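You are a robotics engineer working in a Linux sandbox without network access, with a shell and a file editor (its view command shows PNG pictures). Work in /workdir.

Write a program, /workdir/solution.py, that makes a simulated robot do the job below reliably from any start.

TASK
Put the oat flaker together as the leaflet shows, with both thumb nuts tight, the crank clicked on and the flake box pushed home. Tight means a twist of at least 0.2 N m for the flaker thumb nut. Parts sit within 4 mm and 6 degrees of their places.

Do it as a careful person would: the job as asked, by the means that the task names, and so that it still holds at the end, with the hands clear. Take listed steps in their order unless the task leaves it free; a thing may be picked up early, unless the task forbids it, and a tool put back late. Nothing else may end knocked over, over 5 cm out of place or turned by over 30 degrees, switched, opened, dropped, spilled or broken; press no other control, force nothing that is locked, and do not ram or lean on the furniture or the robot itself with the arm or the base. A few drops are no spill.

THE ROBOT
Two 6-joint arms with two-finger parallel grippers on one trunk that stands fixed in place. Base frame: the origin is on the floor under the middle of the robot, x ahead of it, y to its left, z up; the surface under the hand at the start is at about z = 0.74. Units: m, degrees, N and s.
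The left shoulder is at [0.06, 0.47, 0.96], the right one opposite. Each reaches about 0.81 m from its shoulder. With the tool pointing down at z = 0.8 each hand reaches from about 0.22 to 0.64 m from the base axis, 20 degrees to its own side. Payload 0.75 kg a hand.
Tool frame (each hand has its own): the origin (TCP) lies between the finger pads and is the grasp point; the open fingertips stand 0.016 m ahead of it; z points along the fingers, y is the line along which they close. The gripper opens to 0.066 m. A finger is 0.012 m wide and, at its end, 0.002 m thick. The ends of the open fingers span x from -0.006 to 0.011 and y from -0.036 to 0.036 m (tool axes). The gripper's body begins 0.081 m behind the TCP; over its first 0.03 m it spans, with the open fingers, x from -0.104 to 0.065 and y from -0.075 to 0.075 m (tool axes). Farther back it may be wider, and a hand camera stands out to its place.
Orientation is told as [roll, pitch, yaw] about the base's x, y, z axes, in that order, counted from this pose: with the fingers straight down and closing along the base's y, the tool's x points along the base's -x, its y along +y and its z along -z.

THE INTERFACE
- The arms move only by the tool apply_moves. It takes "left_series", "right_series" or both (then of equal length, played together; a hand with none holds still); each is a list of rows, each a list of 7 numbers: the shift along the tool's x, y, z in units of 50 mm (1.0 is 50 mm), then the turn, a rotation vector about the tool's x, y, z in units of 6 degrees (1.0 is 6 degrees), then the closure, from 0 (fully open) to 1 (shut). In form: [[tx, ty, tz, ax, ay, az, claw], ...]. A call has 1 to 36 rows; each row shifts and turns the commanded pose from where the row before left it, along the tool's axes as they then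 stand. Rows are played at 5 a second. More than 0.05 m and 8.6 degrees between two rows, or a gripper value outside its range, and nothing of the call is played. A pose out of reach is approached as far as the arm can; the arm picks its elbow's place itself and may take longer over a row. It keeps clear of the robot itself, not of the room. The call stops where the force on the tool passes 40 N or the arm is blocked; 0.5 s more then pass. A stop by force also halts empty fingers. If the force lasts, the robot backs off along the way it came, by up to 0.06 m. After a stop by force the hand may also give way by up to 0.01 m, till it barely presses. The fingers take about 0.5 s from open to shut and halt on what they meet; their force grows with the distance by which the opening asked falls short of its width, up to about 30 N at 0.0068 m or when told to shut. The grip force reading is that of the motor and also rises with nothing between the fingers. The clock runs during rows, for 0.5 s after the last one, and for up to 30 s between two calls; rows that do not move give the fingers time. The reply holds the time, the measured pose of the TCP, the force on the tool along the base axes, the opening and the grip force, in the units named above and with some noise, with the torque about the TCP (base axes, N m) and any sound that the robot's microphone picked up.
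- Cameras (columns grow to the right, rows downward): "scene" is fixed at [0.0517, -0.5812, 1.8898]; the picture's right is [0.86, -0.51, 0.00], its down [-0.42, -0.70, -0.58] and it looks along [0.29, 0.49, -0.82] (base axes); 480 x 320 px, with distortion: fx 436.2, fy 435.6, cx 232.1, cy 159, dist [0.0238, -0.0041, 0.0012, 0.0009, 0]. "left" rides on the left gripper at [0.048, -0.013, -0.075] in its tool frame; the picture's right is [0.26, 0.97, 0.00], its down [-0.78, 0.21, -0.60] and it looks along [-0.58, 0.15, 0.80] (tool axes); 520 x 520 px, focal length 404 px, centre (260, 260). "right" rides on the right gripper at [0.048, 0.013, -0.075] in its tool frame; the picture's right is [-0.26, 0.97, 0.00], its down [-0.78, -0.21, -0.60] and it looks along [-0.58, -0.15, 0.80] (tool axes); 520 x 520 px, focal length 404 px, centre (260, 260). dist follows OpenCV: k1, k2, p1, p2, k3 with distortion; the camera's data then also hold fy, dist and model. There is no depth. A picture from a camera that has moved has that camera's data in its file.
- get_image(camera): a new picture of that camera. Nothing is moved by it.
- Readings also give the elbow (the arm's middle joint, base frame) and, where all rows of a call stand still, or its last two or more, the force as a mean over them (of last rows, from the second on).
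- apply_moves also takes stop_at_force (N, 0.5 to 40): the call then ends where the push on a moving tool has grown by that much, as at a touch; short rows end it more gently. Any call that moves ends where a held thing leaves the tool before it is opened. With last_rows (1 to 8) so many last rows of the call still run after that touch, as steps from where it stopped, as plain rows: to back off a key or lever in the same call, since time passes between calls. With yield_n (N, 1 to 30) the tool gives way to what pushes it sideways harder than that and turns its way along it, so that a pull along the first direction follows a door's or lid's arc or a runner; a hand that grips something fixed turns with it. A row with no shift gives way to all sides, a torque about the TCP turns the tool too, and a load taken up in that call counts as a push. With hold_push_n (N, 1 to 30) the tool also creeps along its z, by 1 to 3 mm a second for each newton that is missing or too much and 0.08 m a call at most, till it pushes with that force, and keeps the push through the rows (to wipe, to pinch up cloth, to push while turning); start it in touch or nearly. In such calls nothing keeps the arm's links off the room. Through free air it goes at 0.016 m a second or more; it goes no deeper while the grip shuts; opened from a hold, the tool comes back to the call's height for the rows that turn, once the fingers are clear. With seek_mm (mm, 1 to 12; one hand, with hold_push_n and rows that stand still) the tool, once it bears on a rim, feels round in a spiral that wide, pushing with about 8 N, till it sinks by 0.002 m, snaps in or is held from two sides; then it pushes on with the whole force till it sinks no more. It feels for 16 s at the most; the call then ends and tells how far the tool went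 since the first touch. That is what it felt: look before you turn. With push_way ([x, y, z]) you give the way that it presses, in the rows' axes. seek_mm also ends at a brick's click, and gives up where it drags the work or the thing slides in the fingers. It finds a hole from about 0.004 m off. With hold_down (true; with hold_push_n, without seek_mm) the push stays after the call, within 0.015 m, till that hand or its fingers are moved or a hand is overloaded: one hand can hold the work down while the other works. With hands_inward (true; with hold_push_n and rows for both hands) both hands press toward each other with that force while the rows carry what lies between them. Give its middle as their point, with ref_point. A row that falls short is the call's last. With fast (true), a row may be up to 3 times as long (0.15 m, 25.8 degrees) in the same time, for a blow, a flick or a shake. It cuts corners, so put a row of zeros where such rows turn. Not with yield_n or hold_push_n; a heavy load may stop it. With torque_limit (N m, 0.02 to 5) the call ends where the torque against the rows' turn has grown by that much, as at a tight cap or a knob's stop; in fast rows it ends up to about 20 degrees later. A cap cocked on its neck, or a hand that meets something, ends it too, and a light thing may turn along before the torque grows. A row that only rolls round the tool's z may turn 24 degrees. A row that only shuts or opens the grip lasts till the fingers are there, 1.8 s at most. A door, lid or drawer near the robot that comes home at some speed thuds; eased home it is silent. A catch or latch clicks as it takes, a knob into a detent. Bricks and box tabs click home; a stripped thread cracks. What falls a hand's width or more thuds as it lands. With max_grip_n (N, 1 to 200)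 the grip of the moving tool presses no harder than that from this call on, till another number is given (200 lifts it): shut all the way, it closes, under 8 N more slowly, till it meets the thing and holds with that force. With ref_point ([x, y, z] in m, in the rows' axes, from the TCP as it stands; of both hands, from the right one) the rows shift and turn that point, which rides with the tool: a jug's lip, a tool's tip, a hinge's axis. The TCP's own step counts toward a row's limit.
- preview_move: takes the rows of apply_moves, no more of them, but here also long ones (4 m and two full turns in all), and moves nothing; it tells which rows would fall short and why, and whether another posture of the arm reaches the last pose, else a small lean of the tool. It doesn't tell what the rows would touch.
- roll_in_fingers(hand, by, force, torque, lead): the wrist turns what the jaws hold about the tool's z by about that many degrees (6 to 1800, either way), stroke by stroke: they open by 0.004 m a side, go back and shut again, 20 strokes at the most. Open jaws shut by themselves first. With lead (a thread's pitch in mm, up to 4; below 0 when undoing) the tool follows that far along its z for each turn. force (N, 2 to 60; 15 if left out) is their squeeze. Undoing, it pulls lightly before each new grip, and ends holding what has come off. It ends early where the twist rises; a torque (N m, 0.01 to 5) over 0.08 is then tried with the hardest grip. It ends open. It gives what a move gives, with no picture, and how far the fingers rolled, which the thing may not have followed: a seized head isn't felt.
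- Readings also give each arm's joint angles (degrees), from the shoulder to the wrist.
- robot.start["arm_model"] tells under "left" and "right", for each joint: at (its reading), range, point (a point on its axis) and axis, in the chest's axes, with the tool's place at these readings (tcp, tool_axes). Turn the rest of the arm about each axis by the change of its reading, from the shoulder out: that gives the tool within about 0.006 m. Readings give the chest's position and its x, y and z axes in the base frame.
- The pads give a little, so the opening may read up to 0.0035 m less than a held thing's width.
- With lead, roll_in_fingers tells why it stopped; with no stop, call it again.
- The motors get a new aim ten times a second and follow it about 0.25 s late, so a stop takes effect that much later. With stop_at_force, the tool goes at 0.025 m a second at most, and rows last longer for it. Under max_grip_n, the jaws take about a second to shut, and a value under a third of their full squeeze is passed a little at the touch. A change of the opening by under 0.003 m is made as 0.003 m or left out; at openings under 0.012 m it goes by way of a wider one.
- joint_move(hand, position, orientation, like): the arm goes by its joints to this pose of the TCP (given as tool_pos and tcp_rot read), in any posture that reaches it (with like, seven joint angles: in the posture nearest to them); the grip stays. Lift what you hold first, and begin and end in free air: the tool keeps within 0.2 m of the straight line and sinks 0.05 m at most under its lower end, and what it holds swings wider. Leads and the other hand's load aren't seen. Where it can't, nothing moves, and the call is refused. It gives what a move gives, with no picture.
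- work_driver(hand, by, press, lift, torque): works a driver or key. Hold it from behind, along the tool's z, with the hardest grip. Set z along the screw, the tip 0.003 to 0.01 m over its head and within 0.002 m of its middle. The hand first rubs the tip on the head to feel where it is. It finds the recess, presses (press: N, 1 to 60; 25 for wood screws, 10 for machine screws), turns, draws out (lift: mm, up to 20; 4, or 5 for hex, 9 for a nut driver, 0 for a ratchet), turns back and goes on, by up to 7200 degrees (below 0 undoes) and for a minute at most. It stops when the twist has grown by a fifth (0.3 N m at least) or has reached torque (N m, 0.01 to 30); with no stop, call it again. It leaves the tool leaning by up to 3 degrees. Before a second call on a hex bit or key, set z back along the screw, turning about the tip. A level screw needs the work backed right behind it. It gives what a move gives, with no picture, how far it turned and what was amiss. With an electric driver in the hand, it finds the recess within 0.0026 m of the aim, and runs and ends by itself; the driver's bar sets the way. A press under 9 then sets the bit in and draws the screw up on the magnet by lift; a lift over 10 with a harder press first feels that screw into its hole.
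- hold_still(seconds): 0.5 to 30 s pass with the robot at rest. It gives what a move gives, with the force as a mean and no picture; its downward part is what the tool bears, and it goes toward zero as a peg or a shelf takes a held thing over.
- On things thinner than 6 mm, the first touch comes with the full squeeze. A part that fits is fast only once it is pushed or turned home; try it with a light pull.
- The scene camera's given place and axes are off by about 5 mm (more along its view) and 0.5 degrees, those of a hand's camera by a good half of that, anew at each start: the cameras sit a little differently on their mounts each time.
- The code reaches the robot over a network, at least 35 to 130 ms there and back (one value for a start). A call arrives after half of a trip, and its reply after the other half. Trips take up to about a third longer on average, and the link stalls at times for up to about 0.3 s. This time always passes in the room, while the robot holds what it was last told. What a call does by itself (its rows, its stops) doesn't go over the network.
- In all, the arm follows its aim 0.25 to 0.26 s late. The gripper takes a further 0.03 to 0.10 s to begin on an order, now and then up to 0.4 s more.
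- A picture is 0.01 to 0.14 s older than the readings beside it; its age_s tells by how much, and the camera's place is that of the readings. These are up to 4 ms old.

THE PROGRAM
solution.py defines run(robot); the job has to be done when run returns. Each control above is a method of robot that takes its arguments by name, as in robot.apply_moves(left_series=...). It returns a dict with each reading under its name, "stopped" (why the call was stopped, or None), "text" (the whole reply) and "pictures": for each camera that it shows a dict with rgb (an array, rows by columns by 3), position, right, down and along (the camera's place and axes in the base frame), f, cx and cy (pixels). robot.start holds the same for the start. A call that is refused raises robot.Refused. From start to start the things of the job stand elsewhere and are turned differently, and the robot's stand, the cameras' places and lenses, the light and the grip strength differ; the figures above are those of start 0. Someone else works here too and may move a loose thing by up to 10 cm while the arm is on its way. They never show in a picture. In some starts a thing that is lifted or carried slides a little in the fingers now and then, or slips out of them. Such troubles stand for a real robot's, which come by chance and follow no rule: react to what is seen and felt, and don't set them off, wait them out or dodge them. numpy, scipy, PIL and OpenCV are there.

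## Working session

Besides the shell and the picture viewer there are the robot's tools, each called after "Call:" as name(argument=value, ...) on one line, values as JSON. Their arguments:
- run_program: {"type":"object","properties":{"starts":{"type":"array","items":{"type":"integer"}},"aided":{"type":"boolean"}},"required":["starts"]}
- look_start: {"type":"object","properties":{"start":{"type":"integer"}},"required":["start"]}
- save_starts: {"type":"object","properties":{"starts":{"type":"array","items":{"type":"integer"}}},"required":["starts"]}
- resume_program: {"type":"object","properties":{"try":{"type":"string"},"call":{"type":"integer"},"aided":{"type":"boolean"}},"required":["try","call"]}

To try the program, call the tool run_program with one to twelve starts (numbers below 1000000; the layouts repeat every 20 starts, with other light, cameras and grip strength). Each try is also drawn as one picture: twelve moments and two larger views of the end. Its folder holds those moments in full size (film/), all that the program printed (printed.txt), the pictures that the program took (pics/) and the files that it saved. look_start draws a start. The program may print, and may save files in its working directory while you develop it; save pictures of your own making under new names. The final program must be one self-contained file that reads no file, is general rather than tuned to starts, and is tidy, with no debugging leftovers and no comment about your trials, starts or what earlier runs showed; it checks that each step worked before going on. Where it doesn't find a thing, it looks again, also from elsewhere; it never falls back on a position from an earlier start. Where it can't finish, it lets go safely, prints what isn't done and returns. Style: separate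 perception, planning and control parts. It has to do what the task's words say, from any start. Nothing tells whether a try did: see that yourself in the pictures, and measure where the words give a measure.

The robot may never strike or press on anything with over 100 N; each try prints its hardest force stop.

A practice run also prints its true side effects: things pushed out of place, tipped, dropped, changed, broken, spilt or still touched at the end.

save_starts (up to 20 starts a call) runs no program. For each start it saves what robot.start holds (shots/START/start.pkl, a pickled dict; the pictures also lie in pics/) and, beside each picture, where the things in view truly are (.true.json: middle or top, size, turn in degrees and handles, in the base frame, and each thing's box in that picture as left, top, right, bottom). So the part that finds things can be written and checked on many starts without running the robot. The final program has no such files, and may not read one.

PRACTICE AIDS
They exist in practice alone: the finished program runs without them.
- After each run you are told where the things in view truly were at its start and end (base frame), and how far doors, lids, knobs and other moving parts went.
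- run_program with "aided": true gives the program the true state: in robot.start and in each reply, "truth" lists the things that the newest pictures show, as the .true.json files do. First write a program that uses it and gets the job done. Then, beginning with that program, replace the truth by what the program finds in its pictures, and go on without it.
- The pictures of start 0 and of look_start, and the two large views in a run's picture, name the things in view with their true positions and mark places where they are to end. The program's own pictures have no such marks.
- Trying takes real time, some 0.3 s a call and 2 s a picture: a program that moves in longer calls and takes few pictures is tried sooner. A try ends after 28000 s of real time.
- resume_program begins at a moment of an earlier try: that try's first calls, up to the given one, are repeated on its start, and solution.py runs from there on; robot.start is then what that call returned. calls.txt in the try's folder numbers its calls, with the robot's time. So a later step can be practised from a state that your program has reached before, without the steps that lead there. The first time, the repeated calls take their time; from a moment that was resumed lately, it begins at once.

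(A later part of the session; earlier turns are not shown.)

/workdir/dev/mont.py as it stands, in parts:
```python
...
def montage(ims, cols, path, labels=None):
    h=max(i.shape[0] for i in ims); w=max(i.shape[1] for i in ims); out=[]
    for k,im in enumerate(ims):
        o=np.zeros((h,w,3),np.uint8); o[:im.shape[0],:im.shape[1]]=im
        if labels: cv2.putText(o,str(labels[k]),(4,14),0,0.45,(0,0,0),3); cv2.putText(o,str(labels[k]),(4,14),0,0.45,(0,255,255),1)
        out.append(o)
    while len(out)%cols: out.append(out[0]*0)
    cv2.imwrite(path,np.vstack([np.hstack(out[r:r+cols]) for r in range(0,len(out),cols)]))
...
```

```bash
cd /workdir && cat src/a_geometry.py src/b_shapes.py src/c_parts.py
```

```text
# ======================================================================================
# Geometry
# ======================================================================================

MM = 0.001
EX, EY, EZ = np.eye(3)
TOOL_DOWN = np.diag([-1.0, 1.0, -1.0])


def unit(v):
    return np.asarray(v, float) / np.linalg.norm(v)


def turn(vector):
    """Rotation matrix of a rotation vector (radians)."""
    return cv2.Rodrigues(np.asarray(vector, float))[0]


def turn_vector(matrix):
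    return Rotation.from_matrix(matrix[:3, :3]).as_rotvec()


def about(axis, degrees):
    return turn(np.asarray(axis) * np.radians(degrees))


def pose(rotation=None, position=(0, 0, 0)):
    result = np.eye(4)
    if rotation is not None:
        result[:3, :3] = rotation
    result[:3, 3] = position
    return result


def inverse(a):
    return pose(a[:3, :3].T, -a[:3, :3].T @ a[:3, 3])


def carry(a, points):
    """Points given in the frame of pose a, told in a's parent frame."""
    return np.asarray(points, float) @ a[:3, :3].T + a[:3, 3]


def shifted(a, shift):
    return pose(a[:3, :3], a[:3, 3] + shift)


def nudged(a, step):
    """Pose a, shifted by step[:3] and turned about its own origin by step[3:] (parent's axes)."""
    return pose(turn(step[3:]) @ a[:3, :3], a[:3, 3] + step[:3])


def difference(a, b):
    """The step that nudges b to a."""
    return np.r_[a[:3, 3] - b[:3, 3], turn_vector(a[:3, :3] @ b[:3, :3].T)]


def flat_pose(x, y, z, yaw=0.0):
    return pose(about(EZ, yaw), (x, y, z))


def heading(v):
    return np.degrees(np.arctan2(v[1], v[0]))


def wrapped(angle, period=360.0):
    return (angle + period / 2) % period - period / 2


def angle_between(a, b):
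    return np.degrees(np.arccos(np.clip(unit(a) @ unit(b), -1, 1)))


def spread(shift_mm, turn_degrees):
    """Six standard deviations of a pose."""
    return np.r_[np.broadcast_to(shift_mm, 3) * MM, np.radians(np.broadcast_to(turn_degrees, 3))]


# ======================================================================================
# Shapes: every thing is a union of convex solids, given in mm
# ======================================================================================

BACKGROUND, WOOD, WALNUT, GREEN, BRASS, BLACK, STEEL, HOLE, FINGER = range(9)


def cuboid(x, y, z):
    return np.array(list(itertools.product(x, y, z)), float)


def slab(outline_xz, y):
    return np.array([(x, side, z) for x, z in outline_xz for side in y], float)


def lathe(axis, centre, profile, facets=24):
    """Round solid along a base axis; the profile lists (place along the axis, radius)."""
    angles = np.arange(facets) * 2 * np.pi / facets
    ring = np.c_[np.cos(angles), np.sin(angles)] * (1 + (np.pi / facets) ** 2 / 3)
    return np.vstack([np.insert(centre + radius * ring, axis, along, axis=1) for along, radius in profile])


def funnel_walls(low, high, wall):
    """The four walls of a rectangular duct between two levels (half x, half y, z)."""
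    walls = []
    for axis, sign in itertools.product((0, 1), (-1, 1)):
        corners = []
        for (half_x, half_y, z), inset, end in itertools.product((low, high), (0, wall), (-1, 1)):
            signs = (sign, end) if axis == 0 else (end, sign)
            corners.append((signs[0] * (half_x - inset), signs[1] * (half_y - inset), z))
        walls.append(np.array(corners))
    return walls


class Shape:
    """Faces and edges of a list of (material, corner points) solids."""

    def __init__(self, solids):
        planes, materials, starts, edges, corners = [], [], [], [], []
        for material, points in solids:
            hull = ConvexHull(points * MM)
            alike = np.abs(hull.equations[:, None] - hull.equations[None]).max(2) < 1e-6
            firsts, face_of = np.unique(alike.argmax(1), return_inverse=True)
            for facet, neighbours in enumerate(hull.neighbors):
                for corner, other in enumerate(neighbours):
                    if other > facet and face_of[other] != face_of[facet]:
                        ends = np.delete(hull.simplices[facet], corner) + len(corners)
                        edges.append([*ends, face_of[facet] + len(planes), face_of[other] + len(planes)])
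            starts.append(len(planes))
            planes.extend(hull.equations[firsts])
            materials.extend([material] * len(firsts))
            corners.extend(hull.points)
        self.planes, self.materials = np.array(planes), np.array(materials)
        self.edges, self.corners = np.array(edges), np.array(corners)
        self.solids = list(zip(starts, starts[1:] + [len(planes)]))
        self.balls = []
        for _, points in solids:
            middle = (points.min(0) + points.max(0)) / 2
            self.balls.append((middle * MM, np.linalg.norm(points - middle, axis=1).max() * MM))

    def cast(self, eye, rays):
        """Distance to the first face that each unit ray from the eye meets, and that face."""
        distance, face = np.full(len(rays), np.inf), np.zeros(len(rays), int)
        heights = self.planes[:, :3] @ eye + self.planes[:, 3]
        for (first, last), (middle, radius) in zip(self.solids, self.balls):
            to_middle = middle - eye
            near = np.flatnonzero((rays @ to_middle) ** 2 > to_middle @ to_middle - radius ** 2)
            if not len(near):
                continue
            slopes = rays[near] @ self.planes[first:last, :3].T + 1e-12
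            reach = -heights[first:last] / slopes
            entries = np.where(slopes < 0, reach, -np.inf)
            entry = entries.max(1)
            hit = (entry < np.where(slopes > 0, reach, np.inf).min(1)) & (entry > 0) & (entry < distance[near])
            distance[near[hit]] = entry[hit]
            face[near[hit]] = first + entries[hit].argmax(1)
        return distance, face

    def edge_samples(self, eye, spacing):
        """Edges (two corner numbers each) and places on them, a given view angle apart, that may show."""
        a, b, left, right = self.edges.T
        facing = self.planes[:, :3] @ eye + self.planes[:, 3] > 0
        sharp = (self.planes[left, :3] * self.planes[right, :3]).sum(1) < 0.9
        shows = (facing[left] != facing[right]) | (facing[left] & sharp)
        rays = self.corners - eye
        rays /= np.linalg.norm(rays, axis=1)[:, None]
        lengths = np.linalg.norm(rays[a] - rays[b], axis=1) * shows
        ends = np.cumsum(lengths)
        places = np.arange(spacing / 2, ends[-1], spacing)
        edge = np.searchsorted(ends, places)
        return a[edge], b[edge], (ends[edge] - places) / lengths[edge]


def frame_solids():
    base = np.vstack([cuboid((-66, 66), (-80, 80), (1, 10.8)), cuboid((-64.8, 64.8), (-78.8, 78.8), (0, 12))])
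    solids = [(GREEN, base), (WOOD, cuboid((44.3, 50), (-28, 28), (12, 68)))]
    middle_tooth = [(-11.2, 86), (-11.2, 97), (-9.7, 98.5), (9.7, 98.5), (11.2, 97), (11.2, 86)]
    ledge = [(20, 86), (20, 97), (21.5, 98.5), (50, 98.5), (50, 86)]
    for side in (-1, 1):
        y = (28 * side, 46.1 * side)
        solids += [(WOOD, cuboid((-50, 50), y, (12, 86))), (WOOD, slab(middle_tooth, y)),
                   (STEEL, lathe(2, (-39 * side, 37 * side), [(123.2, 3), (154.5, 3)], 16))]
        for end in (-1, 1):
            solids += [(WOOD, slab([(end * x, z) for x, z in ledge], y)),
                       (WOOD, cuboid((23 * end, 50 * end), y, (98.5, 123.2)))]
    return solids


def roller_solids(axle_end):
    return [(STEEL, lathe(1, (0, 0), [(-25.1, 15), (25.1, 15)])),
            (STEEL, lathe(1, (0, 0), [(-axle_end, 3), (1 - axle_end, 4), (45, 4), (46, 3)], 16))]


def block_solids():
    solids = [(WALNUT, slab([(end * x, z) for end in (-1, 1) for x, z in ((20.8, 4), (22.3, 5.5), (22.3, 28.5))],
                            (-9.5, 9.5)))]
    for side in (-1, 1):
        solids += [(WALNUT, cuboid((-27.9, 27.9), (9.5 * side, 12.6 * side), (13.7, 28.5))),
                   (WALNUT, cuboid((11.8 * side, 19.4 * side), (-9, 9), (0, 4)))]
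    return solids


def cover_solids():
    solids = [(WOOD, cuboid((-50, 50), (-46, 46), (0, 7.9))), (HOLE, lathe(2, (0, 0), [(7, 12.9), (7.92, 12.9)]))]
    solids += [(STEEL, wall) for wall in funnel_walls((20.2, 23.2, 7.9), (20.2, 23.2, 22), 3)]
    return solids + [(HOLE, lathe(2, (-39 * side, 37 * side), [(7, 3.7), (7.92, 3.7)], 16)) for side in (-1, 1)]


def nut_solids():
    return [(BLACK, lathe(2, (0, 0), [(0, 9), (15, 9)])), (BLACK, lathe(2, (0, 0), [(15, 13.2), (26, 13.2)])),
            (HOLE, lathe(2, (0, 0), [(25, 3.1), (26.02, 3.1)], 16))]


def hopper_solids():
    levels = [(14.9, 17.5, 0), (14.9, 17.5, 20.6), (44, 29, 58.3), (44, 29, 72)]
    return [(STEEL, wall) for low, high in zip(levels, levels[1:]) for wall in funnel_walls(low, high, 2.1)]


def crank_solids():
    return [(BRASS, lathe(1, (0, 0), [(0, 11), (-26, 11)])), (HOLE, lathe(1, (0, 0), [(0.02, 5.2), (-1, 5.2)], 16)),
            (BRASS, cuboid((-61.6, 0), (-19.2, -24.7), (-6.2, 6.2))),
            (WALNUT, lathe(1, (-55, 0), [(-24.5, 7.9), (-28, 10.6), (-70.3, 10.6), (-74, 7.9)]))]


def box_solids():
    solids = [(WOOD, wall) for wall in funnel_walls((48.7, 26.7, 0), (48.7, 26.7, 45), 3.7)]
    return solids + [(WOOD, cuboid((-45, 45), (-23, 23), (0, 3))), (WALNUT, cuboid((-54.3, -48.7), (-27, 27), (0, 52))),
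                     (WALNUT, lathe(0, (0, 27.7), [(-54.3, 5.7), (-71.5, 8.7)]))]


def finger_solids(gap):
    """Both fingers in the tool frame: a blade and a heel each."""
    blade = np.vstack([cuboid((-1.64, 8.28), (0.08, 1.88), (15.8,)), cuboid((-24.84, 21.53), (6.48, 30.7), (-50,))])
    heel = np.vstack([cuboid((-25, 22), (6.5, 30), (-50, -81)), cuboid((-31, 29), (8, 30), (-60, -72))])
    return [(FINGER, (points + (0, gap / MM / 2, 0)) * (1, side, 1)) for points in (blade, heel) for side in (-1, 1)]
```

```bash
cd /workdir && cat dev/pm.py dev/base0.py dev/mont.py
```

```text
# parametric models for measuring
import itertools, pickle, sys, json, time
import numpy as np, cv2
from scipy.spatial import ConvexHull
from scipy.spatial.transform import Rotation
for f in ('a_geometry','b_shapes'): exec(open(f'/workdir/src/{f}.py').read())
from types import SimpleNamespace as NS
from mont import montage
def frame(p):
    S=[(GREEN,np.vstack([cuboid((p.bx-p.bl,p.bx+p.bl),(-p.bw,p.bw),(1,p.bh-1.2)),cuboid((p.bx-p.bl+1.2,p.bx+p.bl-1.2),(-p.bw+1.2,p.bw-1.2),(0,p.bh))])),(WOOD,cuboid((p.wx0,p.wx1),(-p.yi,p.yi),(p.bh,p.wz)))]
    for s in (-1,1):
        y=(s*p.yi,s*p.yo)
        S.append((WOOD,cuboid((-p.cx,p.cx),y,(p.bh,p.sz))))
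        S.append((WOOD,slab([(e*x,z) for e in(-1,1) for x,z in ((p.s0,p.sz),(p.s0,p.nz-p.c1),(p.s0-p.c1,p.nz))],y)))
        for e in (-1,1):
            S.append((WOOD,slab([(e*x,z) for x,z in ((p.s1,p.sz),(p.s1,p.nz-p.c1),(p.s1+p.c1,p.nz),(p.cx,p.nz),(p.cx,p.sz))],y)))
            S.append((WOOD,slab([(e*x,z) for x,z in ((p.nx,p.nz),(p.nx,p.top-p.c2),(p.nx+p.c2,p.top),(p.cx,p.top),(p.cx,p.nz))],y)))
        S.append((STEEL,lathe(2,(-s*p.tx,s*p.ty),[(p.top,p.tr),(p.tz-.8,p.tr),(p.tz,p.tr-.8)],12)))
    return S
def block(p):
    S=[(WALNUT,slab([(e*x,z) for e in (-1,1) for x,z in ((p.cx-1.5,p.z0),(p.cx,p.z0+1.5),(p.cx,p.h))],(-p.yi,p.yi)))]
    for s in (-1,1):
        S.append((WALNUT,cuboid((-p.fx,p.fx),(s*p.yi,s*p.yo),(p.z1,p.h))))
        S.append((WALNUT,cuboid((s*p.f0,s*p.f1),(-p.yi,p.yi),(0,p.z0))))
    return S
def cover(p):
    S=[(WOOD,cuboid((-p.x,p.x),(-p.y,p.y),(0,p.t)))]
    S+=[(STEEL,w) for w in funnel_walls((p.cx,p.cy,p.t),(p.cx,p.cy,p.h),p.w)]
    S+=[(HOLE,lathe(2,(-s*p.hx,s*p.hy),[(p.t-1,p.hr),(p.t+.02,p.hr)],12)) for s in (-1,1)]
    S+=[(HOLE,lathe(2,(0,0),[(p.t-1,p.r),(p.t+.02,p.r)]))]
    return S
def hopper(p):
    L=[(p.nx,p.ny,0),(p.nx,p.ny,p.z0),(p.x,p.y,p.z1),(p.x,p.y,p.h)]
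    return [(STEEL,w) for a,b in zip(L,L[1:]) for w in funnel_walls(a,b,p.w)]
def box(p):
    S=[(WOOD,w) for w in funnel_walls((p.x,p.y,0),(p.x,p.y,p.h),p.w)]+[(WOOD,cuboid((-p.x+p.w,p.x-p.w),(-p.y+p.w,p.y-p.w),(0,p.fl)))]
    S+=[(WALNUT,cuboid((-p.x-p.ft,-p.x),(-p.fy,p.fy),(0,p.fh))),(WALNUT,lathe(0,(0,p.kz),[(-p.x-p.ft,p.r0),(-p.kx,p.r1)]))]
    return S
def short(p): return [(STEEL,lathe(1,(0,0),[(-p.l,p.r),(p.l,p.r)])),(STEEL,lathe(1,(0,0),[(-p.a,p.ar-1),(-p.a+1,p.ar),(p.b-1,p.ar),(p.b,p.ar-1)],12))]
def crank(p):
    return [(BRASS,lathe(1,(0,0),[(0,p.r),(-p.l,p.r)])),(HOLE,lathe(1,(0,0),[(.02,p.hr),(-1,p.hr)],12)),(BRASS,cuboid((-p.al,0),(-p.a0,-p.a1),(-p.aw,p.aw))),
     (WALNUT,lathe(1,(-p.gx,0),[(-p.g0,p.gr-p.c),(-p.g0-p.d,p.gr),(-p.g1+p.d,p.gr),(-p.g1,p.gr-p.c)]))]
def nut(p): return [(BLACK,lathe(2,(0,0),[(0,p.r0),(p.z,p.r0)])),(BLACK,lathe(2,(0,0),[(p.z,p.r),(p.h,p.r)])),(HOLE,lathe(2,(0,0),[(p.h-1,p.hr),(p.h+.02,p.hr)],12))]
P0=dict(frame=dict(bx=5,bl=66,bw=80,bh=12,wx0=44,wx1=50,wz=60,yi=26,yo=46,cx=50,sz=95,s0=11.2,s1=19.8,nz=106,c1=1.5,nx=23.5,top=130,c2=1.5,tx=40,ty=36,tr=3,tz=155),
 block=dict(cx=23,z0=4,h=28.5,yi=10,fx=28,yo=12.5,z1=14,f0=12,f1=19),
 cover=dict(x=50,y=46,t=8,cx=19,cy=21,h=22,w=3,hx=40,hy=36,hr=3.7,r=12),
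 hopper=dict(nx=14,ny=16,z0=16,x=44,y=29,z1=60,h=72,w=2),
 box=dict(x=48,y=23,h=44,w=3,fl=3,ft=6,fy=27,fh=52,kz=26,r0=6,r1=9,kx=74),
 short=dict(l=25,r=15,a=46,b=46,ar=4),long=dict(l=25,r=15,a=76,b=46,ar=4),
 crank=dict(r=11,l=26,hr=5.5,al=60,a0=20,a1=26,aw=7,gx=56,g0=27,g1=74,gr=10,c=3,d=4),
 nut=dict(r0=8.5,z=14,r=13,h=26,hr=3))
FN=dict(frame=frame,block=block,cover=cover,hopper=hopper,box=box,short=short,long=short,crank=crank,nut=nut)
def true_pose(t):
    n=t['name']; c=np.array(t.get('centre',[0,0,0])); y=t.get('yaw',0)
    def mk(yaw,off,z): T=flat_pose(c[0],c[1],z,yaw); T[:2,3]-=(T[:3,:3]@np.array(off)*MM)[:2]; return T
    if n=='oat flaker frame': return 'frame',mk(y+90,(0,0,0),.74)
    if n=='bearing block': return 'block',mk(y+90,(0,0,0),.7437)
    if n=='flaker cover': return 'cover',mk(y+90,(0,0,0),.7437)
    if n=='hopper': return 'hopper',mk(y+90,(0,0,0),.7437)
    if n=='flake box': return 'box',mk(y+90,(-11.3,0,0),.7437)
    if n=='flaker thumb nut': return 'nut',mk(y+90,(0,0,0),.7437)
    if n=='crank': return 'crank',mk(y-180,(-27.5,-37,0),.7547)
    if n=='short-axle roller': return 'short',mk(y+137.5,(0,0,0),.7587)
    if n=='long-axle roller': return 'long',mk(y-157.3,(0,-15,0),.7587)
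    return None,None
def cam_pose(p): return pose(Rotation.from_matrix(np.array([p['right'], p['down'], p['along']]).T).as_matrix(), p['position'])
F=404.; C0=259.5
def proj(X): return X[:,:2]/X[:,2:]*F+C0
def samples(shape,T,others=(),spacing=3):
    eye=inverse(T)[:3,3]; a,b,f=shape.edge_samples(eye,spacing/F)
    Pm=shape.corners[a]*f[:,None]+shape.corners[b]*(1-f[:,None]); X=carry(T,Pm); D=(shape.corners[a]-shape.corners[b])@T[:3,:3].T
    u=proj(X); ok=(X[:,2]>.02)&(u>4).all(1)&(u<515).all(1); a,b,f,Pm,X,D,u=[v[ok] for v in (a,b,f,Pm,X,D,u)]
    t=D[:,:2]-X[:,:2]/X[:,2:]*D[:,2:]; n=np.c_[-t[:,1],t[:,0]]; n/=np.linalg.norm(n,axis=1)[:,None]+1e-12
    off=np.c_[n,0*n[:,0]]*X[:,2:]*0.7/F; rays=np.vstack([X-off,X+off,X]); rays/=np.linalg.norm(rays,axis=1)[:,None]
    dist=np.full(len(rays),9.); mat=np.zeros(len(rays),int); nor=np.zeros((len(rays),3))
    for sh,Ts in [(shape,T)]+list(others):
        d,fc=sh.cast(inverse(Ts)[:3,3],rays@Ts[:3,:3]); h=d<dist; dist[h]=d[h]; mat[h]=sh.materials[fc[h]]; nor[h]=sh.planes[fc[h],:3]@Ts[:3,:3].T
    N=len(X); dist=dist.reshape(3,N); mat=mat.reshape(3,N); nor=nor.reshape(3,N,3)
    vis=dist[2]>np.linalg.norm(X,axis=1)-3e-4
    w=np.where(mat[0]!=mat[1],1,np.where((nor[0]*nor[1]).sum(1)<0.9,.6,np.where(np.abs(dist[0]-dist[1])>.004,.3,0)))
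    ok=vis&(w>0)
    return NS(a=a[ok],b=b[ok],f=f[ok],P=Pm[ok],u=u[ok],n=n[ok],w=w[ok],mat=mat[:2,ok].T)
def feats(rgb):
    l=np.log(cv2.GaussianBlur(rgb.astype(np.float32),(0,0),0.7)+12)
    f=np.dstack([l.mean(2),2*(l[...,0]-l[...,1]),1.5*(l[...,1]-l[...,2])])
    return cv2.Sobel(f,-1,1,0)/8,cv2.Sobel(f,-1,0,1)/8
def profiles(G,u,n,R):
    s=np.arange(-R,R+.01,.5); g=0;h=0
    t=np.c_[n[:,1],-n[:,0]]
    for k in (-1.5,0,1.5):
        q=((u+k*t)[:,None]+n[:,None]*s[None,:,None]).astype(np.float32)
        gx,gy=[cv2.remap(x,q[...,0],q[...,1],cv2.INTER_CUBIC) for x in G]
        g=g+(gx*n[:,0,None,None]+gy*n[:,1,None,None])/3; h=h+(gx*t[:,0,None,None]+gy*t[:,1,None,None])/3
    m=np.linalg.norm(g,axis=2); e=np.maximum(0,m-2*np.linalg.norm(h,axis=2))
    pk=np.zeros_like(m,bool); pk[:,1:-1]=(m[:,1:-1]>m[:,:-2])&(m[:,1:-1]>=m[:,2:])
    d=np.zeros_like(m); d[:,1:-1]=np.clip((m[:,:-2]-m[:,2:])/(2*(m[:,:-2]-2*m[:,1:-1]+m[:,2:])-1e-9),-.5,.5)
    return s+.5*d, pk*e**2/(e**2+.025**2)
def jac(S,T):
    X=carry(T,S.P); g=np.c_[S.n,-(S.n*X[:,:2]).sum(1)/X[:,2]]*F/X[:,2:]
    return np.c_[g,np.cross(X-T[:3,3],g)],g,((proj(X)-S.u)*S.n).sum(1)
def assoc(s,e,cur,sig):
    k=e*np.exp(-.5*((s-cur[:,None])/sig)**2); tot=k.sum(1)
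    return (k*s).sum(1)/(tot+1e-9)-cur*(tot>1e-9), tot/(tot+.15), k.max(1)
def fit(shape,T,G,mask,others=(),sigs=(6,4,2.5,1.5,1),prior=spread(15,5)):
    T0=T
    for sig in sigs:
        S=samples(shape,T,others)
        if len(S.u)<20: return T,0,0
        w0=S.w*mask[S.u[:,1].astype(int),S.u[:,0].astype(int)]
        s,e=profiles(G,S.u,S.n,sig*3)
        for it in range(5):
            J,g,cur=jac(S,T); r,w,q=assoc(s,e,cur,sig); w=w*w0/sig**2/4
            T=nudged(T,np.linalg.solve((J.T*w)@J+np.diag(prior**-2.),(J.T*w)@r+difference(T0,T)/prior**2))
    return T,(q*w0).sum()/(w0.sum()+1e-9),w0.sum()
def shift_search(shape,T,G,mask,R=60):
    S=samples(shape,T,spacing=5)
    if len(S.u)<20: return T
    M=[]
    for k in range(8):
        c,s=np.cos(k*np.pi/8),np.sin(k*np.pi/8)
        e=np.maximum(0,np.linalg.norm(G[0]*c+G[1]*s,axis=2)-2*np.linalg.norm(G[1]*c-G[0]*s,axis=2)); e=e*e/(e*e+.04**2)*mask
        M.append(np.pad(cv2.GaussianBlur(cv2.dilate(e,np.ones((5,5))),(0,0),2),R))
    sc=0; b=np.round(np.arctan2(S.n[:,1],S.n[:,0])/(np.pi/8)).astype(int)%8
    for (x,y),k,w in zip(np.round(S.u).astype(int),b,S.w): sc=sc+w*M[k][y:y+2*R+1,x:x+2*R+1]
    y,x=np.unravel_index(sc.argmax(),sc.shape); c=S.u.mean(0)
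    a=unit([*(c-C0),F]); d=unit([*(c+[x-R,y-R]-C0),F])
    return pose(turn(np.cross(a,d)))@T
def finger_mask(side):
    m=np.ones((520,520),np.uint8)
    for poly in ([(0,0),(95,0),(150,290),(128,328),(0,240)],[(520,85),(380,345),(380,395),(520,390)]):
        p=np.array(poly); 
        if side=='right': p[:,0]=519-p[:,0]
        cv2.fillPoly(m,[519-p],0)
    return cv2.erode(m,np.ones((15,15))).astype(np.float32)
def draw(rgb,items,k=2):
    im=cv2.resize((255*(rgb[:,:,::-1]/255.)**.7).astype('uint8'),None,fx=k,fy=k,interpolation=cv2.INTER_CUBIC)
    for i,(sh,T) in enumerate(items):
        S=samples(sh,T,items[:i]+items[i+1:])
        for u,w in zip(S.u,S.w): cv2.circle(im,tuple(np.round(((u+.5)*k-.5)*16).astype(int)),12,(0,0,255) if w==1 else (255,0,0),-1,cv2.LINE_AA,4)
    return im[::-1,::-1].copy()
import pickle, time
import numpy as np
import cv2
from scipy.spatial.transform import Rotation as Rot

R0 = np.diag([-1.0, 1.0, -1.0])
def rv(v): return Rot.from_rotvec(np.asarray(v, float)).as_matrix()
def lg(R): return Rot.from_matrix(R).as_rotvec()
def rx(d): return rv([np.radians(d), 0, 0])
def ry(d): return rv([0, np.radians(d), 0])
def rz(d): return rv([0, 0, np.radians(d)])
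def pose(R=np.eye(3), p=(0, 0, 0)):
    T = np.eye(4); T[:3, :3] = R; T[:3, 3] = p; return T
def inv(T): return pose(T[:3, :3].T, -T[:3, :3].T @ T[:3, 3])
def unit(v): v = np.asarray(v, float); return v / np.linalg.norm(v)
def tool_pose(r, s): return pose(Rot.from_euler('xyz', r[s + '_tcp_rot'], degrees=True).as_matrix() @ R0, r[s + '_tool_pos'])
def cam_pose(p): return pose(np.array([p['right'], p['down'], p['along']]).T, p['position'])

class Kin:
    def __init__(self, start, side):
        m = start['arm_model'][side]; k = [0, 1, 3, 4, 5, 6]
        c = np.array(start['chest position'])
        self.at = np.radians(m['at'])[k]; self.range = np.radians(m['range'])[k]
        self.point = np.array(m['point'])[k] + c; self.axis = np.array([unit(m['axis'][i]) for i in k])
        self.T0 = tool_pose(start, side)
    def fk(self, q, jac=False):
        T = np.eye(4); A = []; P = []
        for i in range(6):
            A.append(T[:3, :3] @ self.axis[i]); P.append(T[:3, :3] @ self.point[i] + T[:3, 3])
            R = cv2.Rodrigues(self.axis[i] * (q[i] - self.at[i]))[0]
            T = T @ pose(R, self.point[i] - R @ self.point[i])
        T = T @ self.T0
        if not jac: return T
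        A = np.array(A); P = np.array(P)
        return T, np.vstack([np.cross(A, T[:3, 3] - P).T, A.T])
    def ik(self, G, q=None):
        q = self.at.copy() if q is None else q.copy()
        for _ in range(80):
            T, J = self.fk(q, True)
            e = np.r_[G[:3, 3] - T[:3, 3], 0.2 * lg(G[:3, :3] @ T[:3, :3].T)]
            if np.linalg.norm(e) < 1e-5: break
            J[3:] *= 0.2
            d = J.T @ np.linalg.solve(J @ J.T + 1e-5 * np.eye(6), e)
            q = np.clip(q + d * min(1, 0.3 / np.abs(d).max()), self.range[:, 0], self.range[:, 1])
        return q, np.linalg.norm(e)

class Bot:
    def __init__(self, robot):
        self.robot = robot; self.r = robot.start
        self.kin = {s: Kin(robot.start, s) for s in ('left', 'right')}
        self.cmd = {s: tool_pose(self.r, s) for s in ('left', 'right')}
        self.mount = {s: inv(tool_pose(self.r, s)) @ cam_pose(self.r['pictures'][s]) for s in ('left', 'right')}
        for s in self.mount: self.mount[s][:3, :3] = Rot.from_matrix(self.mount[s][:3, :3]).as_matrix()
        self.claw = {'left': 0.0, 'right': 0.0}; self.log = []
    def T(self, s): return tool_pose(self.r, s)
    def rows(self, A, B, claw, step=0.03, turn=7):
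        w = lg(A[:3, :3].T @ B[:3, :3]); d = B[:3, 3] - A[:3, 3]
        n = max(1, int(np.ceil(max(np.linalg.norm(d) / step, np.degrees(np.linalg.norm(w)) / turn))))
        return [[float(x) for x in np.r_[(A[:3, :3] @ rv(w * i / n)).T @ d / n / 0.05, np.degrees(w) / n / 6, claw]] for i in range(n)]
    def show(self, s, tag=''):
        r = self.r; T = self.T(s); C = self.cmd[s]
        print(f"{tag} t={r['t']} {s} p={r[s+'_tool_pos']} err={np.round((T[:3,3]-C[:3,3])*1000,1)} rot={np.round(np.degrees(lg(T[:3,:3]@C[:3,:3].T)),1)} F={r[s+'_ft_force']} M={r[s+'_moment']} gap={r[s+'_finger_gap']} g={r[s+'_gripper_force']} q={r[s+'_joint angles']} stop={r['stopped']}")
    def go(self, s, G, claw=None, step=0.03, turn=7, tag='', **kw):
        if claw is not None: self.claw[s] = claw
        rows = self.rows(self.cmd[s], G, self.claw[s], step, turn)
        for i in range(0, len(rows), 36):
            self.r = self.robot.apply_moves(**{s + '_series': rows[i:i + 36]}, **kw)
            if self.r['stopped']: break
        self.cmd[s] = G.copy(); self.show(s, tag)
        if self.r['stopped']: self.cmd[s] = self.T(s); print(self.r['text'])
        return self.r
    def snap(self, cam, tag=''):
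        r = self.robot.get_image(camera=cam)
        self.log.append(dict(tag=tag, cam=cam, pic=r['pictures'][cam], truth=r.get('truth'), r={k: v for k, v in self.r.items() if k not in ('pictures', 'truth')}))
        return r
    def save(self): pickle.dump(self.log, open('log.pkl', 'wb'))
    def view(self, s, target, dist, R, px=(260, 260)):
        """tool pose with rotation R whose camera sees target at pixel px and distance dist"""
        M = self.mount[s]; d = unit([(px[0] - 260) / 404, (px[1] - 260) / 404, 1]) * dist
        return pose(R, np.asarray(target) - R @ (M[:3, :3] @ d + M[:3, 3]))

def aim(yaw, tilt, roll=0): return rz(yaw) @ ry(-tilt) @ R0 @ rz(roll)
import sys, pickle, cv2, numpy as np
def montage(ims, cols, path, labels=None):
    h=max(i.shape[0] for i in ims); w=max(i.shape[1] for i in ims); out=[]
    for k,im in enumerate(ims):
        o=np.zeros((h,w,3),np.uint8); o[:im.shape[0],:im.shape[1]]=im
        if labels: cv2.putText(o,str(labels[k]),(4,14),0,0.45,(0,0,0),3); cv2.putText(o,str(labels[k]),(4,14),0,0.45,(0,255,255),1)
        out.append(o)
    while len(out)%cols: out.append(out[0]*0)
    cv2.imwrite(path,np.vstack([np.hstack(out[r:r+cols]) for r in range(0,len(out),cols)]))
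if __name__=='__main__':
    L=pickle.load(open(sys.argv[1]+'/log.pkl','rb')); idx=[int(a) for a in sys.argv[3:]]
    montage([L[i]['pic']['rgb'][::-1,::-1,::-1].copy() if L[i]['cam']!='scene' else L[i]['pic']['rgb'][:,:,::-1] for i in idx],int(sys.argv[2]),'/workdir/tmp/a.png',[f"{i} {L[i]['tag']}" for i in idx])
```

```bash
cd /workdir && cat dev/m5.py dev/m6.py dev/m4.py && head -60 tmp/truth.txt
```

```text
from pm import *
import base0
from scipy.optimize import least_squares
np.set_printoptions(precision=2,suppress=True,linewidth=200)
L=pickle.load(open('/workdir/runs/006_start15/log.pkl','rb'))
data=[]; M={'left':[],'right':[]}
for i in range(20):
    st=pickle.load(open(f'/workdir/shots/{i}/start.pkl','rb'))
    for s in M: data.append(((i,s),66,st['pictures'][s]['rgb'])); M[s].append(inverse(base0.tool_pose(st,s))@cam_pose(st['pictures'][s]))
for l in L[:16]:
    if float(l['tag'])>.02: data.append(((15,l['cam']),float(l['tag'])*1000,l['pic']['rgb']))
for s in M:
    print(s,np.mean(M[s],0)[:3,3]*1000,np.std(M[s],0)[:3,3]*1000); m=np.mean(M[s],0); M[s]=pose(Rotation.from_matrix(m[:3,:3]).as_matrix(),m[:3,3])
mounts={k:M[k[1]] for k,_,_ in data}; keys=list(mounts)
def fing(p,gap):
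    pts=np.array([(p.t0,p.ty,p.z0),(p.t1,p.ty,p.z1),(p.t0,p.ty+p.tt,p.z0),(p.t1,p.ty+p.tt,p.z1),(p.b0,p.by,-50),(p.b1,p.by,-50),(p.b0,p.by+p.bt,-50),(p.b1,p.by+p.bt,-50)])
    return [(FINGER,(pts+[0,gap/2,0])*[1,s,1]) for s in (-1,1)]
P=dict(t0=-4,t1=6,ty=0,tt=1,z0=16,z1=16,b0=-22,b1=30,by=2,bt=18); Pp=dict(P)
def corners(p,g): return np.vstack([x for _,x in fing(NS(**p),g)])*MM
# signed distance to the dark region
SD=[]
for k,g,rgb in data:
    v=cv2.GaussianBlur(rgb.max(2),(0,0),1); m=(v<0.42*np.percentile(v,75)).astype('uint8')
    SD.append(cv2.distanceTransform(1-m,2,5)-cv2.distanceTransform(m,2,5))
Gs=[feats(d[2]) for d in data]
# hand-picked start: pic 0 and 4 corner points (upright view)
def res(x):
    p=dict(zip(P,x[:10])); Mt=inverse(shifted(M['left'],x[10:]*MM)); r=[]
    for g,pts,lines in ((66,{9:(123,317),8:(139,286),1:(390,384),0:(392,346)},{(8,12):(79,0),(11,15):(0,256),(0,4):(520,100),(3,7):(520,377)}),(26,{9:(198,336),8:(210,302),1:(303,363),0:(310,328)},{(8,12):(181,0),(11,15):(0,221),(0,4):(418,0),(3,7):(520,321)})):
        u=519-proj(carry(Mt,corners(p,g)))
        for k,v in pts.items(): r+=list(u[k]-v)
        for (a,b),v in lines.items(): d=unit(u[b]-u[a]); w=v-u[a]; r.append(d[0]*w[1]-d[1]*w[0])
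    return np.r_[r,(x[:10]-list(Pp.values()))/5,(x[10:]-[-2.2,.8,0])/.7]
o=least_squares(res,np.r_[list(P.values()),0,0,0]); print(o.x,o.fun); P=dict(zip(P,o.x)); mounts[15,'left']=shifted(M['left'],o.x[10:]*MM)
one=np.ones((520,520),'float32')
for n,(k,g,rgb) in enumerate(data[:40]):
    sh=Shape(fing(NS(**P),g)); S=samples(sh,inverse(M[k[1]]),spacing=8); ok=(S.w==1)&(S.P[:,2]>-.012); best=None
    D=np.array(list(itertools.product(np.arange(-7,7.1,.5),repeat=3)))*MM
    X=(S.P[ok][None]-M[k[1]][:3,3]-D[:,None])@M[k[1]][:3,:3]; u=np.clip(np.round(X[...,:2]/X[...,2:]*F+C0).astype(int),0,519)
    mounts[k]=shifted(M[k[1]],D[np.minimum(np.abs(SD[n][u[...,1],u[...,0]]),6).sum(1).argmin()])
NV=6*len(keys)+len(P)
for sig in (4,3,3,2,2,1.5,1.5,1,1,1,.7,.7):
    H=np.zeros((NV,NV)); g_=np.zeros(NV); Q=[]
    for n,(k,g,rgb) in enumerate(data):
        sh=Shape(fing(NS(**P),g)); T=inverse(mounts[k]); S=samples(sh,T); w0=(S.w==1)*(S.P[:,2]>-.035)
        dC=np.array([(corners({**P,a:P[a]+.01},g)-corners(P,g))/.01 for a in P])
        s,e=profiles(Gs[n],S.u,S.n,sig*3); _,gc,cur=jac(S,T); r,w,q=assoc(s,e,cur,sig); w=w*w0/sig**2/4; Q.append((q*w0).sum()/w0.sum())
        gw=gc@mounts[k][:3,:3].T; dP=dC[:,S.a]*S.f[None,:,None]+dC[:,S.b]*(1-S.f[None,:,None])
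        J=np.c_[-gw,-np.cross(S.P-mounts[k][:3,3],gw),np.einsum('pnk,nk->np',dP,gw)]
        ix=np.r_[6*keys.index(k)+np.arange(6),6*len(keys)+np.arange(len(P))]; H[np.ix_(ix,ix)]+=(J.T*w)@J; g_[ix]+=(J.T*w)@r
    for j,k in enumerate(keys):
        sp=spread(2,.25); ix=6*j+np.arange(6); H[ix,ix]+=sp**-2.; g_[ix]+=difference(M[k[1]],mounts[k])/sp**2
    ix=np.arange(6*len(keys),NV); H[ix,ix]+=.1
    d=np.linalg.solve(H,g_)
    for j,k in enumerate(keys): mounts[k]=nudged(mounts[k],d[6*j:6*j+6])
    P=dict(zip(P,np.array(list(P.values()))+d[ix]))
print(np.array(Q)); print(' '.join(f'{a}={v:.2f}' for a,v in P.items()))
D=np.array([difference(mounts[k],M[k[1]])/spread(1,1) for k in keys]); print(D[::2].mean(0),D[1::2].mean(0),D.std(0),np.abs(D).max(0),D[30:32])
pickle.dump(mounts,open('/workdir/tmp/mounts.pkl','wb'))
from pm import *
import pm
exec(open('/workdir/src/c_parts.py').read())
np.set_printoptions(precision=2,suppress=True,linewidth=200)
SOL=dict(frame=frame_solids(),short=roller_solids(46),long=roller_solids(76),block=block_solids(),cover=cover_solids(),nut=nut_solids(),hopper=hopper_solids(),crank=crank_solids(),box=box_solids())
mounts=pickle.load(open('/workdir/tmp/mounts.pkl','rb'))
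out={}
for st in range(20):
    S=pickle.load(open(f'/workdir/shots/{st}/start.pkl','rb')); things={}; trays={}
    for c in ('scene','left','right'):
        for t in json.load(open(f'/workdir/shots/{st}/pics/000_{c}.true.json'))['things']:
            n,T=true_pose(t)
            if n: things[n,tuple(t['centre'])]=T
            if 'tray' in t['name']: trays[t['name']]=flat_pose(*t['centre'][:2],.74,t['yaw']+90)
    for s in ('left','right'):
        p=S['pictures'][s]; G=feats(p['rgb']); C=cam_pose(p); m=finger_mask(s); O=pose(None,carry(C,[0,0,.3]))
        sh=Shape([(mat,carry(pose(T[:3,:3],(T[:3,3]-O[:3,3])*1000),q)) for (n,_),T in things.items() for mat,q in SOL[n]])
        best=[]
        for roll in (-4,0,4):
            T=shift_search(sh,pose(about(EZ,roll))@inverse(C)@O,G,m,70); best.append(fit(sh,T,G,m,sigs=(6,4,2.5,1.5,1)))
        T,q,n=max(best,key=lambda b:b[1]); Ct=O@inverse(T); d=difference(Ct,C); print(st,s,round(q,2),d/spread(1,1))
        out[st,s]=dict(cam=Ct,q=q,things=things,trays=trays)
pickle.dump(out,open('/workdir/tmp/starts.pkl','wb'))
from pm import *
import base0
from scipy.optimize import least_squares
np.set_printoptions(precision=2,suppress=True,linewidth=200)
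L=pickle.load(open('/workdir/runs/004_start15/log.pkl','rb')); st=pickle.load(open('/workdir/shots/15/start.pkl','rb'))
P,things,cams=pickle.load(open('/workdir/tmp/m2.pkl','rb'))
for s in ('left','right'):
    k=base0.Kin(st,s); A=[];Y=[];I=[];GG=[];JJ=[];QQ=[]
    for i,l in enumerate(L):
        if l['cam']!=s or i in(9,15,18,33): continue
        q=np.radians(l['r'][s+'_joint angles'])[[0,1,3,4,5,6]]; C=cam_pose(l['pic']); d=difference(cams[i],C)
        T=np.eye(4); ax=[];pt=[]
        for j in range(6):
            ax.append(T[:3,:3]@k.axis[j]); pt.append(carry(T,k.point[j])); R=turn(k.axis[j]*(q[j]-k.at[j])); T=T@pose(R,k.point[j]-R@k.point[j])
        T=T@k.T0; ax=np.array(ax); pt=np.array(pt)
        J=np.vstack([np.cross(ax,C[:3,3]-pt).T,ax.T])
        ms=[(1,.8,(pt[1]+2*pt[2])/3),(2,.7,(pt[2]+pt[4])/2),(4,.15,(pt[4]+pt[5])/2),(5,.8,carry(T,[-.01,0,-.1]))]
        tau=np.array([sum(m*np.cross(c-pt[j],[0,0,-9.81])@ax[j] for n,m,c in ms if n>=j) for j in range(6)])
        M=np.kron(np.eye(2),T[:3,:3])
        A.append(np.c_[J,M,J*tau,J*np.tanh(tau/.05)]); Y.append(d); I.append(i); GG.append(tau); JJ.append(J); QQ.append(q)
    A=np.array(A);Y=np.array(Y); W=1/spread(1,.25)
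    for name,pr in (('offsets',np.r_[np.radians([3]*6),spread(3,.3),[1e-9]*12]),('+flex',np.r_[np.radians([3]*6),spread(3,.3),np.radians([3]*6),[1e-9]*6]),('+lash',np.r_[np.radians([3]*6),spread(3,.3),np.radians([3]*12)])):
        B=(A*W[None,:,None]).reshape(-1,24); x=np.linalg.solve(B.T@B+np.diag(pr**-2.),B.T@(Y*W).ravel()); r=Y-A@x
        print(s,name,r[:,:3].std(0)*1000,np.degrees(r[:,3:].std(0)),'\n   off',np.degrees(x[:6]),'mount',x[6:9]*1000,np.degrees(x[9:12]),'flex',np.degrees(x[12:18]),'lash',np.degrees(x[18:]))
    for n,i in enumerate(I):
        dq=np.linalg.lstsq(JJ[n]*W[:,None],(Y[n]-A[n][:,6:12]@x[6:12])*W,rcond=None)[0]
        if s=='left': print(i,np.degrees(dq),GG[n][1:],np.degrees(QQ[n]).round())
short-axle roller
   0 [0.58, -0.209, 0.759] [0.03, 0.03, 0.092] -150.0 90 [0.744, 0.774] {}
   1 [0.551, -0.261, 0.759] [0.03, 0.03, 0.092] -144.0 90 [0.744, 0.774] {}
   2 [0.593, -0.2, 0.759] [0.03, 0.03, 0.092] -138.0 90 [0.744, 0.774] {}
   3 [0.572, -0.281, 0.759] [0.03, 0.03, 0.092] -133.0 90 [0.744, 0.774] {}
   4 [0.603, -0.149, 0.759] [0.03, 0.03, 0.092] -136.0 90 [0.744, 0.774] {}
   5 [0.58, -0.199, 0.759] [0.03, 0.03, 0.092] -121.0 90 [0.744, 0.774] {}
   6 [0.535, -0.197, 0.759] [0.03, 0.03, 0.092] -142.0 90 [0.744, 0.774] {}
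   7 [0.51, -0.156, 0.759] [0.03, 0.03, 0.092] -140.0 90 [0.744, 0.774] {}
   8 [0.597, -0.289, 0.759] [0.03, 0.03, 0.092] -132.0 90 [0.744, 0.774] {}
   9 [0.641, -0.31, 0.759] [0.03, 0.03, 0.092] -154.0 90 [0.744, 0.774] {}
   10 [0.634, -0.194, 0.759] [0.03, 0.03, 0.092] -150.0 90 [0.744, 0.774] {}
   11 [0.645, -0.26, 0.759] [0.03, 0.03, 0.092] -137.0 90 [0.744, 0.774] {}
   12 [0.566, -0.195, 0.759] [0.03, 0.03, 0.092] -142.0 90 [0.744, 0.774] {}
   13 [0.589, -0.293, 0.759] [0.03, 0.03, 0.092] -128.0 90 [0.744, 0.774] {}
   14 [0.577, -0.242, 0.759] [0.03, 0.03, 0.092] -143.0 90 [0.744, 0.774] {}
   15 [0.551, -0.14, 0.759] [0.03, 0.03, 0.092] -147.0 90 [0.744, 0.774] {}
   16 [0.546, -0.345, 0.759] [0.03, 0.03, 0.092] -157.0 90 [0.744, 0.774] {}
   17 [0.633, -0.237, 0.759] [0.03, 0.03, 0.092] -141.0 90 [0.744, 0.774] {}
   18 [0.57, -0.302, 0.759] [0.03, 0.03, 0.092] -142.0 90 [0.744, 0.774] {}
   19 [0.557, -0.3, 0.759] [0.03, 0.03, 0.092] -138.0 90 [0.744, 0.774] {}
long-axle roller
   0 [0.514, -0.21, 0.759] [0.03, 0.03, 0.122] 145.0 90 [0.744, 0.774] {}
   1 [0.485, -0.269, 0.759] [0.03, 0.03, 0.122] 151.0 90 [0.744, 0.774] {}
   2 [0.528, -0.215, 0.759] [0.03, 0.03, 0.122] 157.0 90 [0.744, 0.774] {}
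   3 [0.508, -0.301, 0.759] [0.03, 0.03, 0.122] 162.0 90 [0.744, 0.774] {}
   4 [0.539, -0.166, 0.759] [0.03, 0.03, 0.122] 159.0 90 [0.744, 0.774] {}
   5 [0.522, -0.232, 0.759] [0.03, 0.03, 0.122] 174.0 90 [0.744, 0.774] {}
   6 [0.469, -0.207, 0.759] [0.03, 0.03, 0.122] 153.0 90 [0.744, 0.774] {}
   7 [0.445, -0.168, 0.759] [0.03, 0.03, 0.122] 155.0 90 [0.744, 0.774] {}
   8 [0.534, -0.31, 0.759] [0.03, 0.03, 0.122] 163.0 90 [0.744, 0.774] {}
   9 [0.574, -0.307, 0.759] [0.03, 0.03, 0.122] 141.0 90 [0.744, 0.774] {}
   10 [0.567, -0.194, 0.759] [0.03, 0.03, 0.122] 144.0 90 [0.744, 0.774] {}
   11 [0.58, -0.276, 0.759] [0.03, 0.03, 0.122] 158.0 90 [0.744, 0.774] {}
   12 [0.5, -0.204, 0.759] [0.03, 0.03, 0.122] 153.0 90 [0.744, 0.774] {}
   13 [0.527, -0.318, 0.759] [0.03, 0.03, 0.122] 166.0 90 [0.744, 0.774] {}
   14 [0.511, -0.25, 0.759] [0.03, 0.03, 0.122] 151.0 90 [0.744, 0.774] {}
   15 [0.484, -0.144, 0.759] [0.03, 0.03, 0.122] 147.0 90 [0.744, 0.774] {}
   16 [0.48, -0.338, 0.759] [0.03, 0.03, 0.122] 138.0 90 [0.744, 0.774] {}
   17 [0.567, -0.248, 0.759] [0.03, 0.03, 0.122] 154.0 90 [0.744, 0.774] {}
   18 [0.504, -0.311, 0.759] [0.03, 0.03, 0.122] 153.0 90 [0.744, 0.774] {}
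   19 [0.491, -0.314, 0.759] [0.03, 0.03, 0.122] 157.0 90 [0.744, 0.774] {}
bearing block
   0 [0.404, 0.248, 0.758] [0.025, 0.056, 0.029] -75.0 0 [0.744, 0.772] {}
   0 [0.387, 0.311, 0.758] [0.025, 0.056, 0.029] -75.0 0 [0.744, 0.772] {}
   1 [0.363, 0.224, 0.758] [0.025, 0.056, 0.029] -66.0 0 [0.744, 0.772] {}
   1 [0.337, 0.283, 0.758] [0.025, 0.056, 0.029] -66.0 0 [0.744, 0.772] {}
   2 [0.39, 0.267, 0.758] [0.025, 0.056, 0.029] -91.0 0 [0.744, 0.772] {}
   2 [0.391, 0.332, 0.758] [0.025, 0.056, 0.029] -91.0 0 [0.744, 0.772] {}
   3 [0.391, 0.224, 0.758] [0.025, 0.056, 0.029] -75.0 0 [0.744, 0.772] {}
   3 [0.374, 0.287, 0.758] [0.025, 0.056, 0.029] -75.0 0 [0.744, 0.772] {}
   4 [0.365, 0.285, 0.758] [0.025, 0.056, 0.029] -101.0 0 [0.744, 0.772] {}
   4 [0.377, 0.349, 0.758] [0.025, 0.056, 0.029] -101.0 0 [0.744, 0.772] {}
   5 [0.371, 0.27, 0.758] [0.025, 0.056, 0.029] -90.0 0 [0.744, 0.772] {}
   5 [0.371, 0.335, 0.758] [0.025, 0.056, 0.029] -90.0 0 [0.744, 0.772] {}
   6 [0.343, 0.273, 0.758] [0.025, 0.056, 0.029] -82.0 0 [0.744, 0.772] {}
   6 [0.334, 0.337, 0.758] [0.025, 0.056, 0.029] -82.0 0 [0.744, 0.772] {}
   7 [0.311, 0.419, 0.758] [0.025, 0.056, 0.029] -116.0 0 [0.744, 0.772] {}
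   7 [0.339, 0.477, 0.758] [0.025, 0.056, 0.029] -116.0 0 [0.744, 0.772] {}
   8 [0.371, 0.224, 0.758] [0.025, 0.056, 0.029] -84.0 0 [0.744, 0.772] {}
```

View /workdir/start0/pics/000_scene.png

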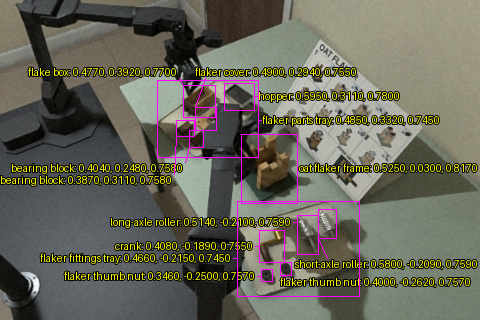

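```bash
cd /workdir && cat > dev/v1.py <<'E'
import pickle,sys,cv2
from mont import montage
ims=[];lab=[]
for st in map(int,sys.argv[1:]):
    S=pickle.load(open(f'/workdir/shots/{st}/start.pkl','rb'))
    for s in ('left','right'):
        ims.append(cv2.resize(S['pictures'][s]['rgb'][::-1,::-1,::-1].copy(),(390,390),interpolation=cv2.INTER_AREA)); lab.append(f'{st}{s}')
montage(ims,4,'/workdir/tmp/a.jpg',lab)
E
cd dev && python v1.py 0 3 7 9 12 16
```

```text
(no output)
```

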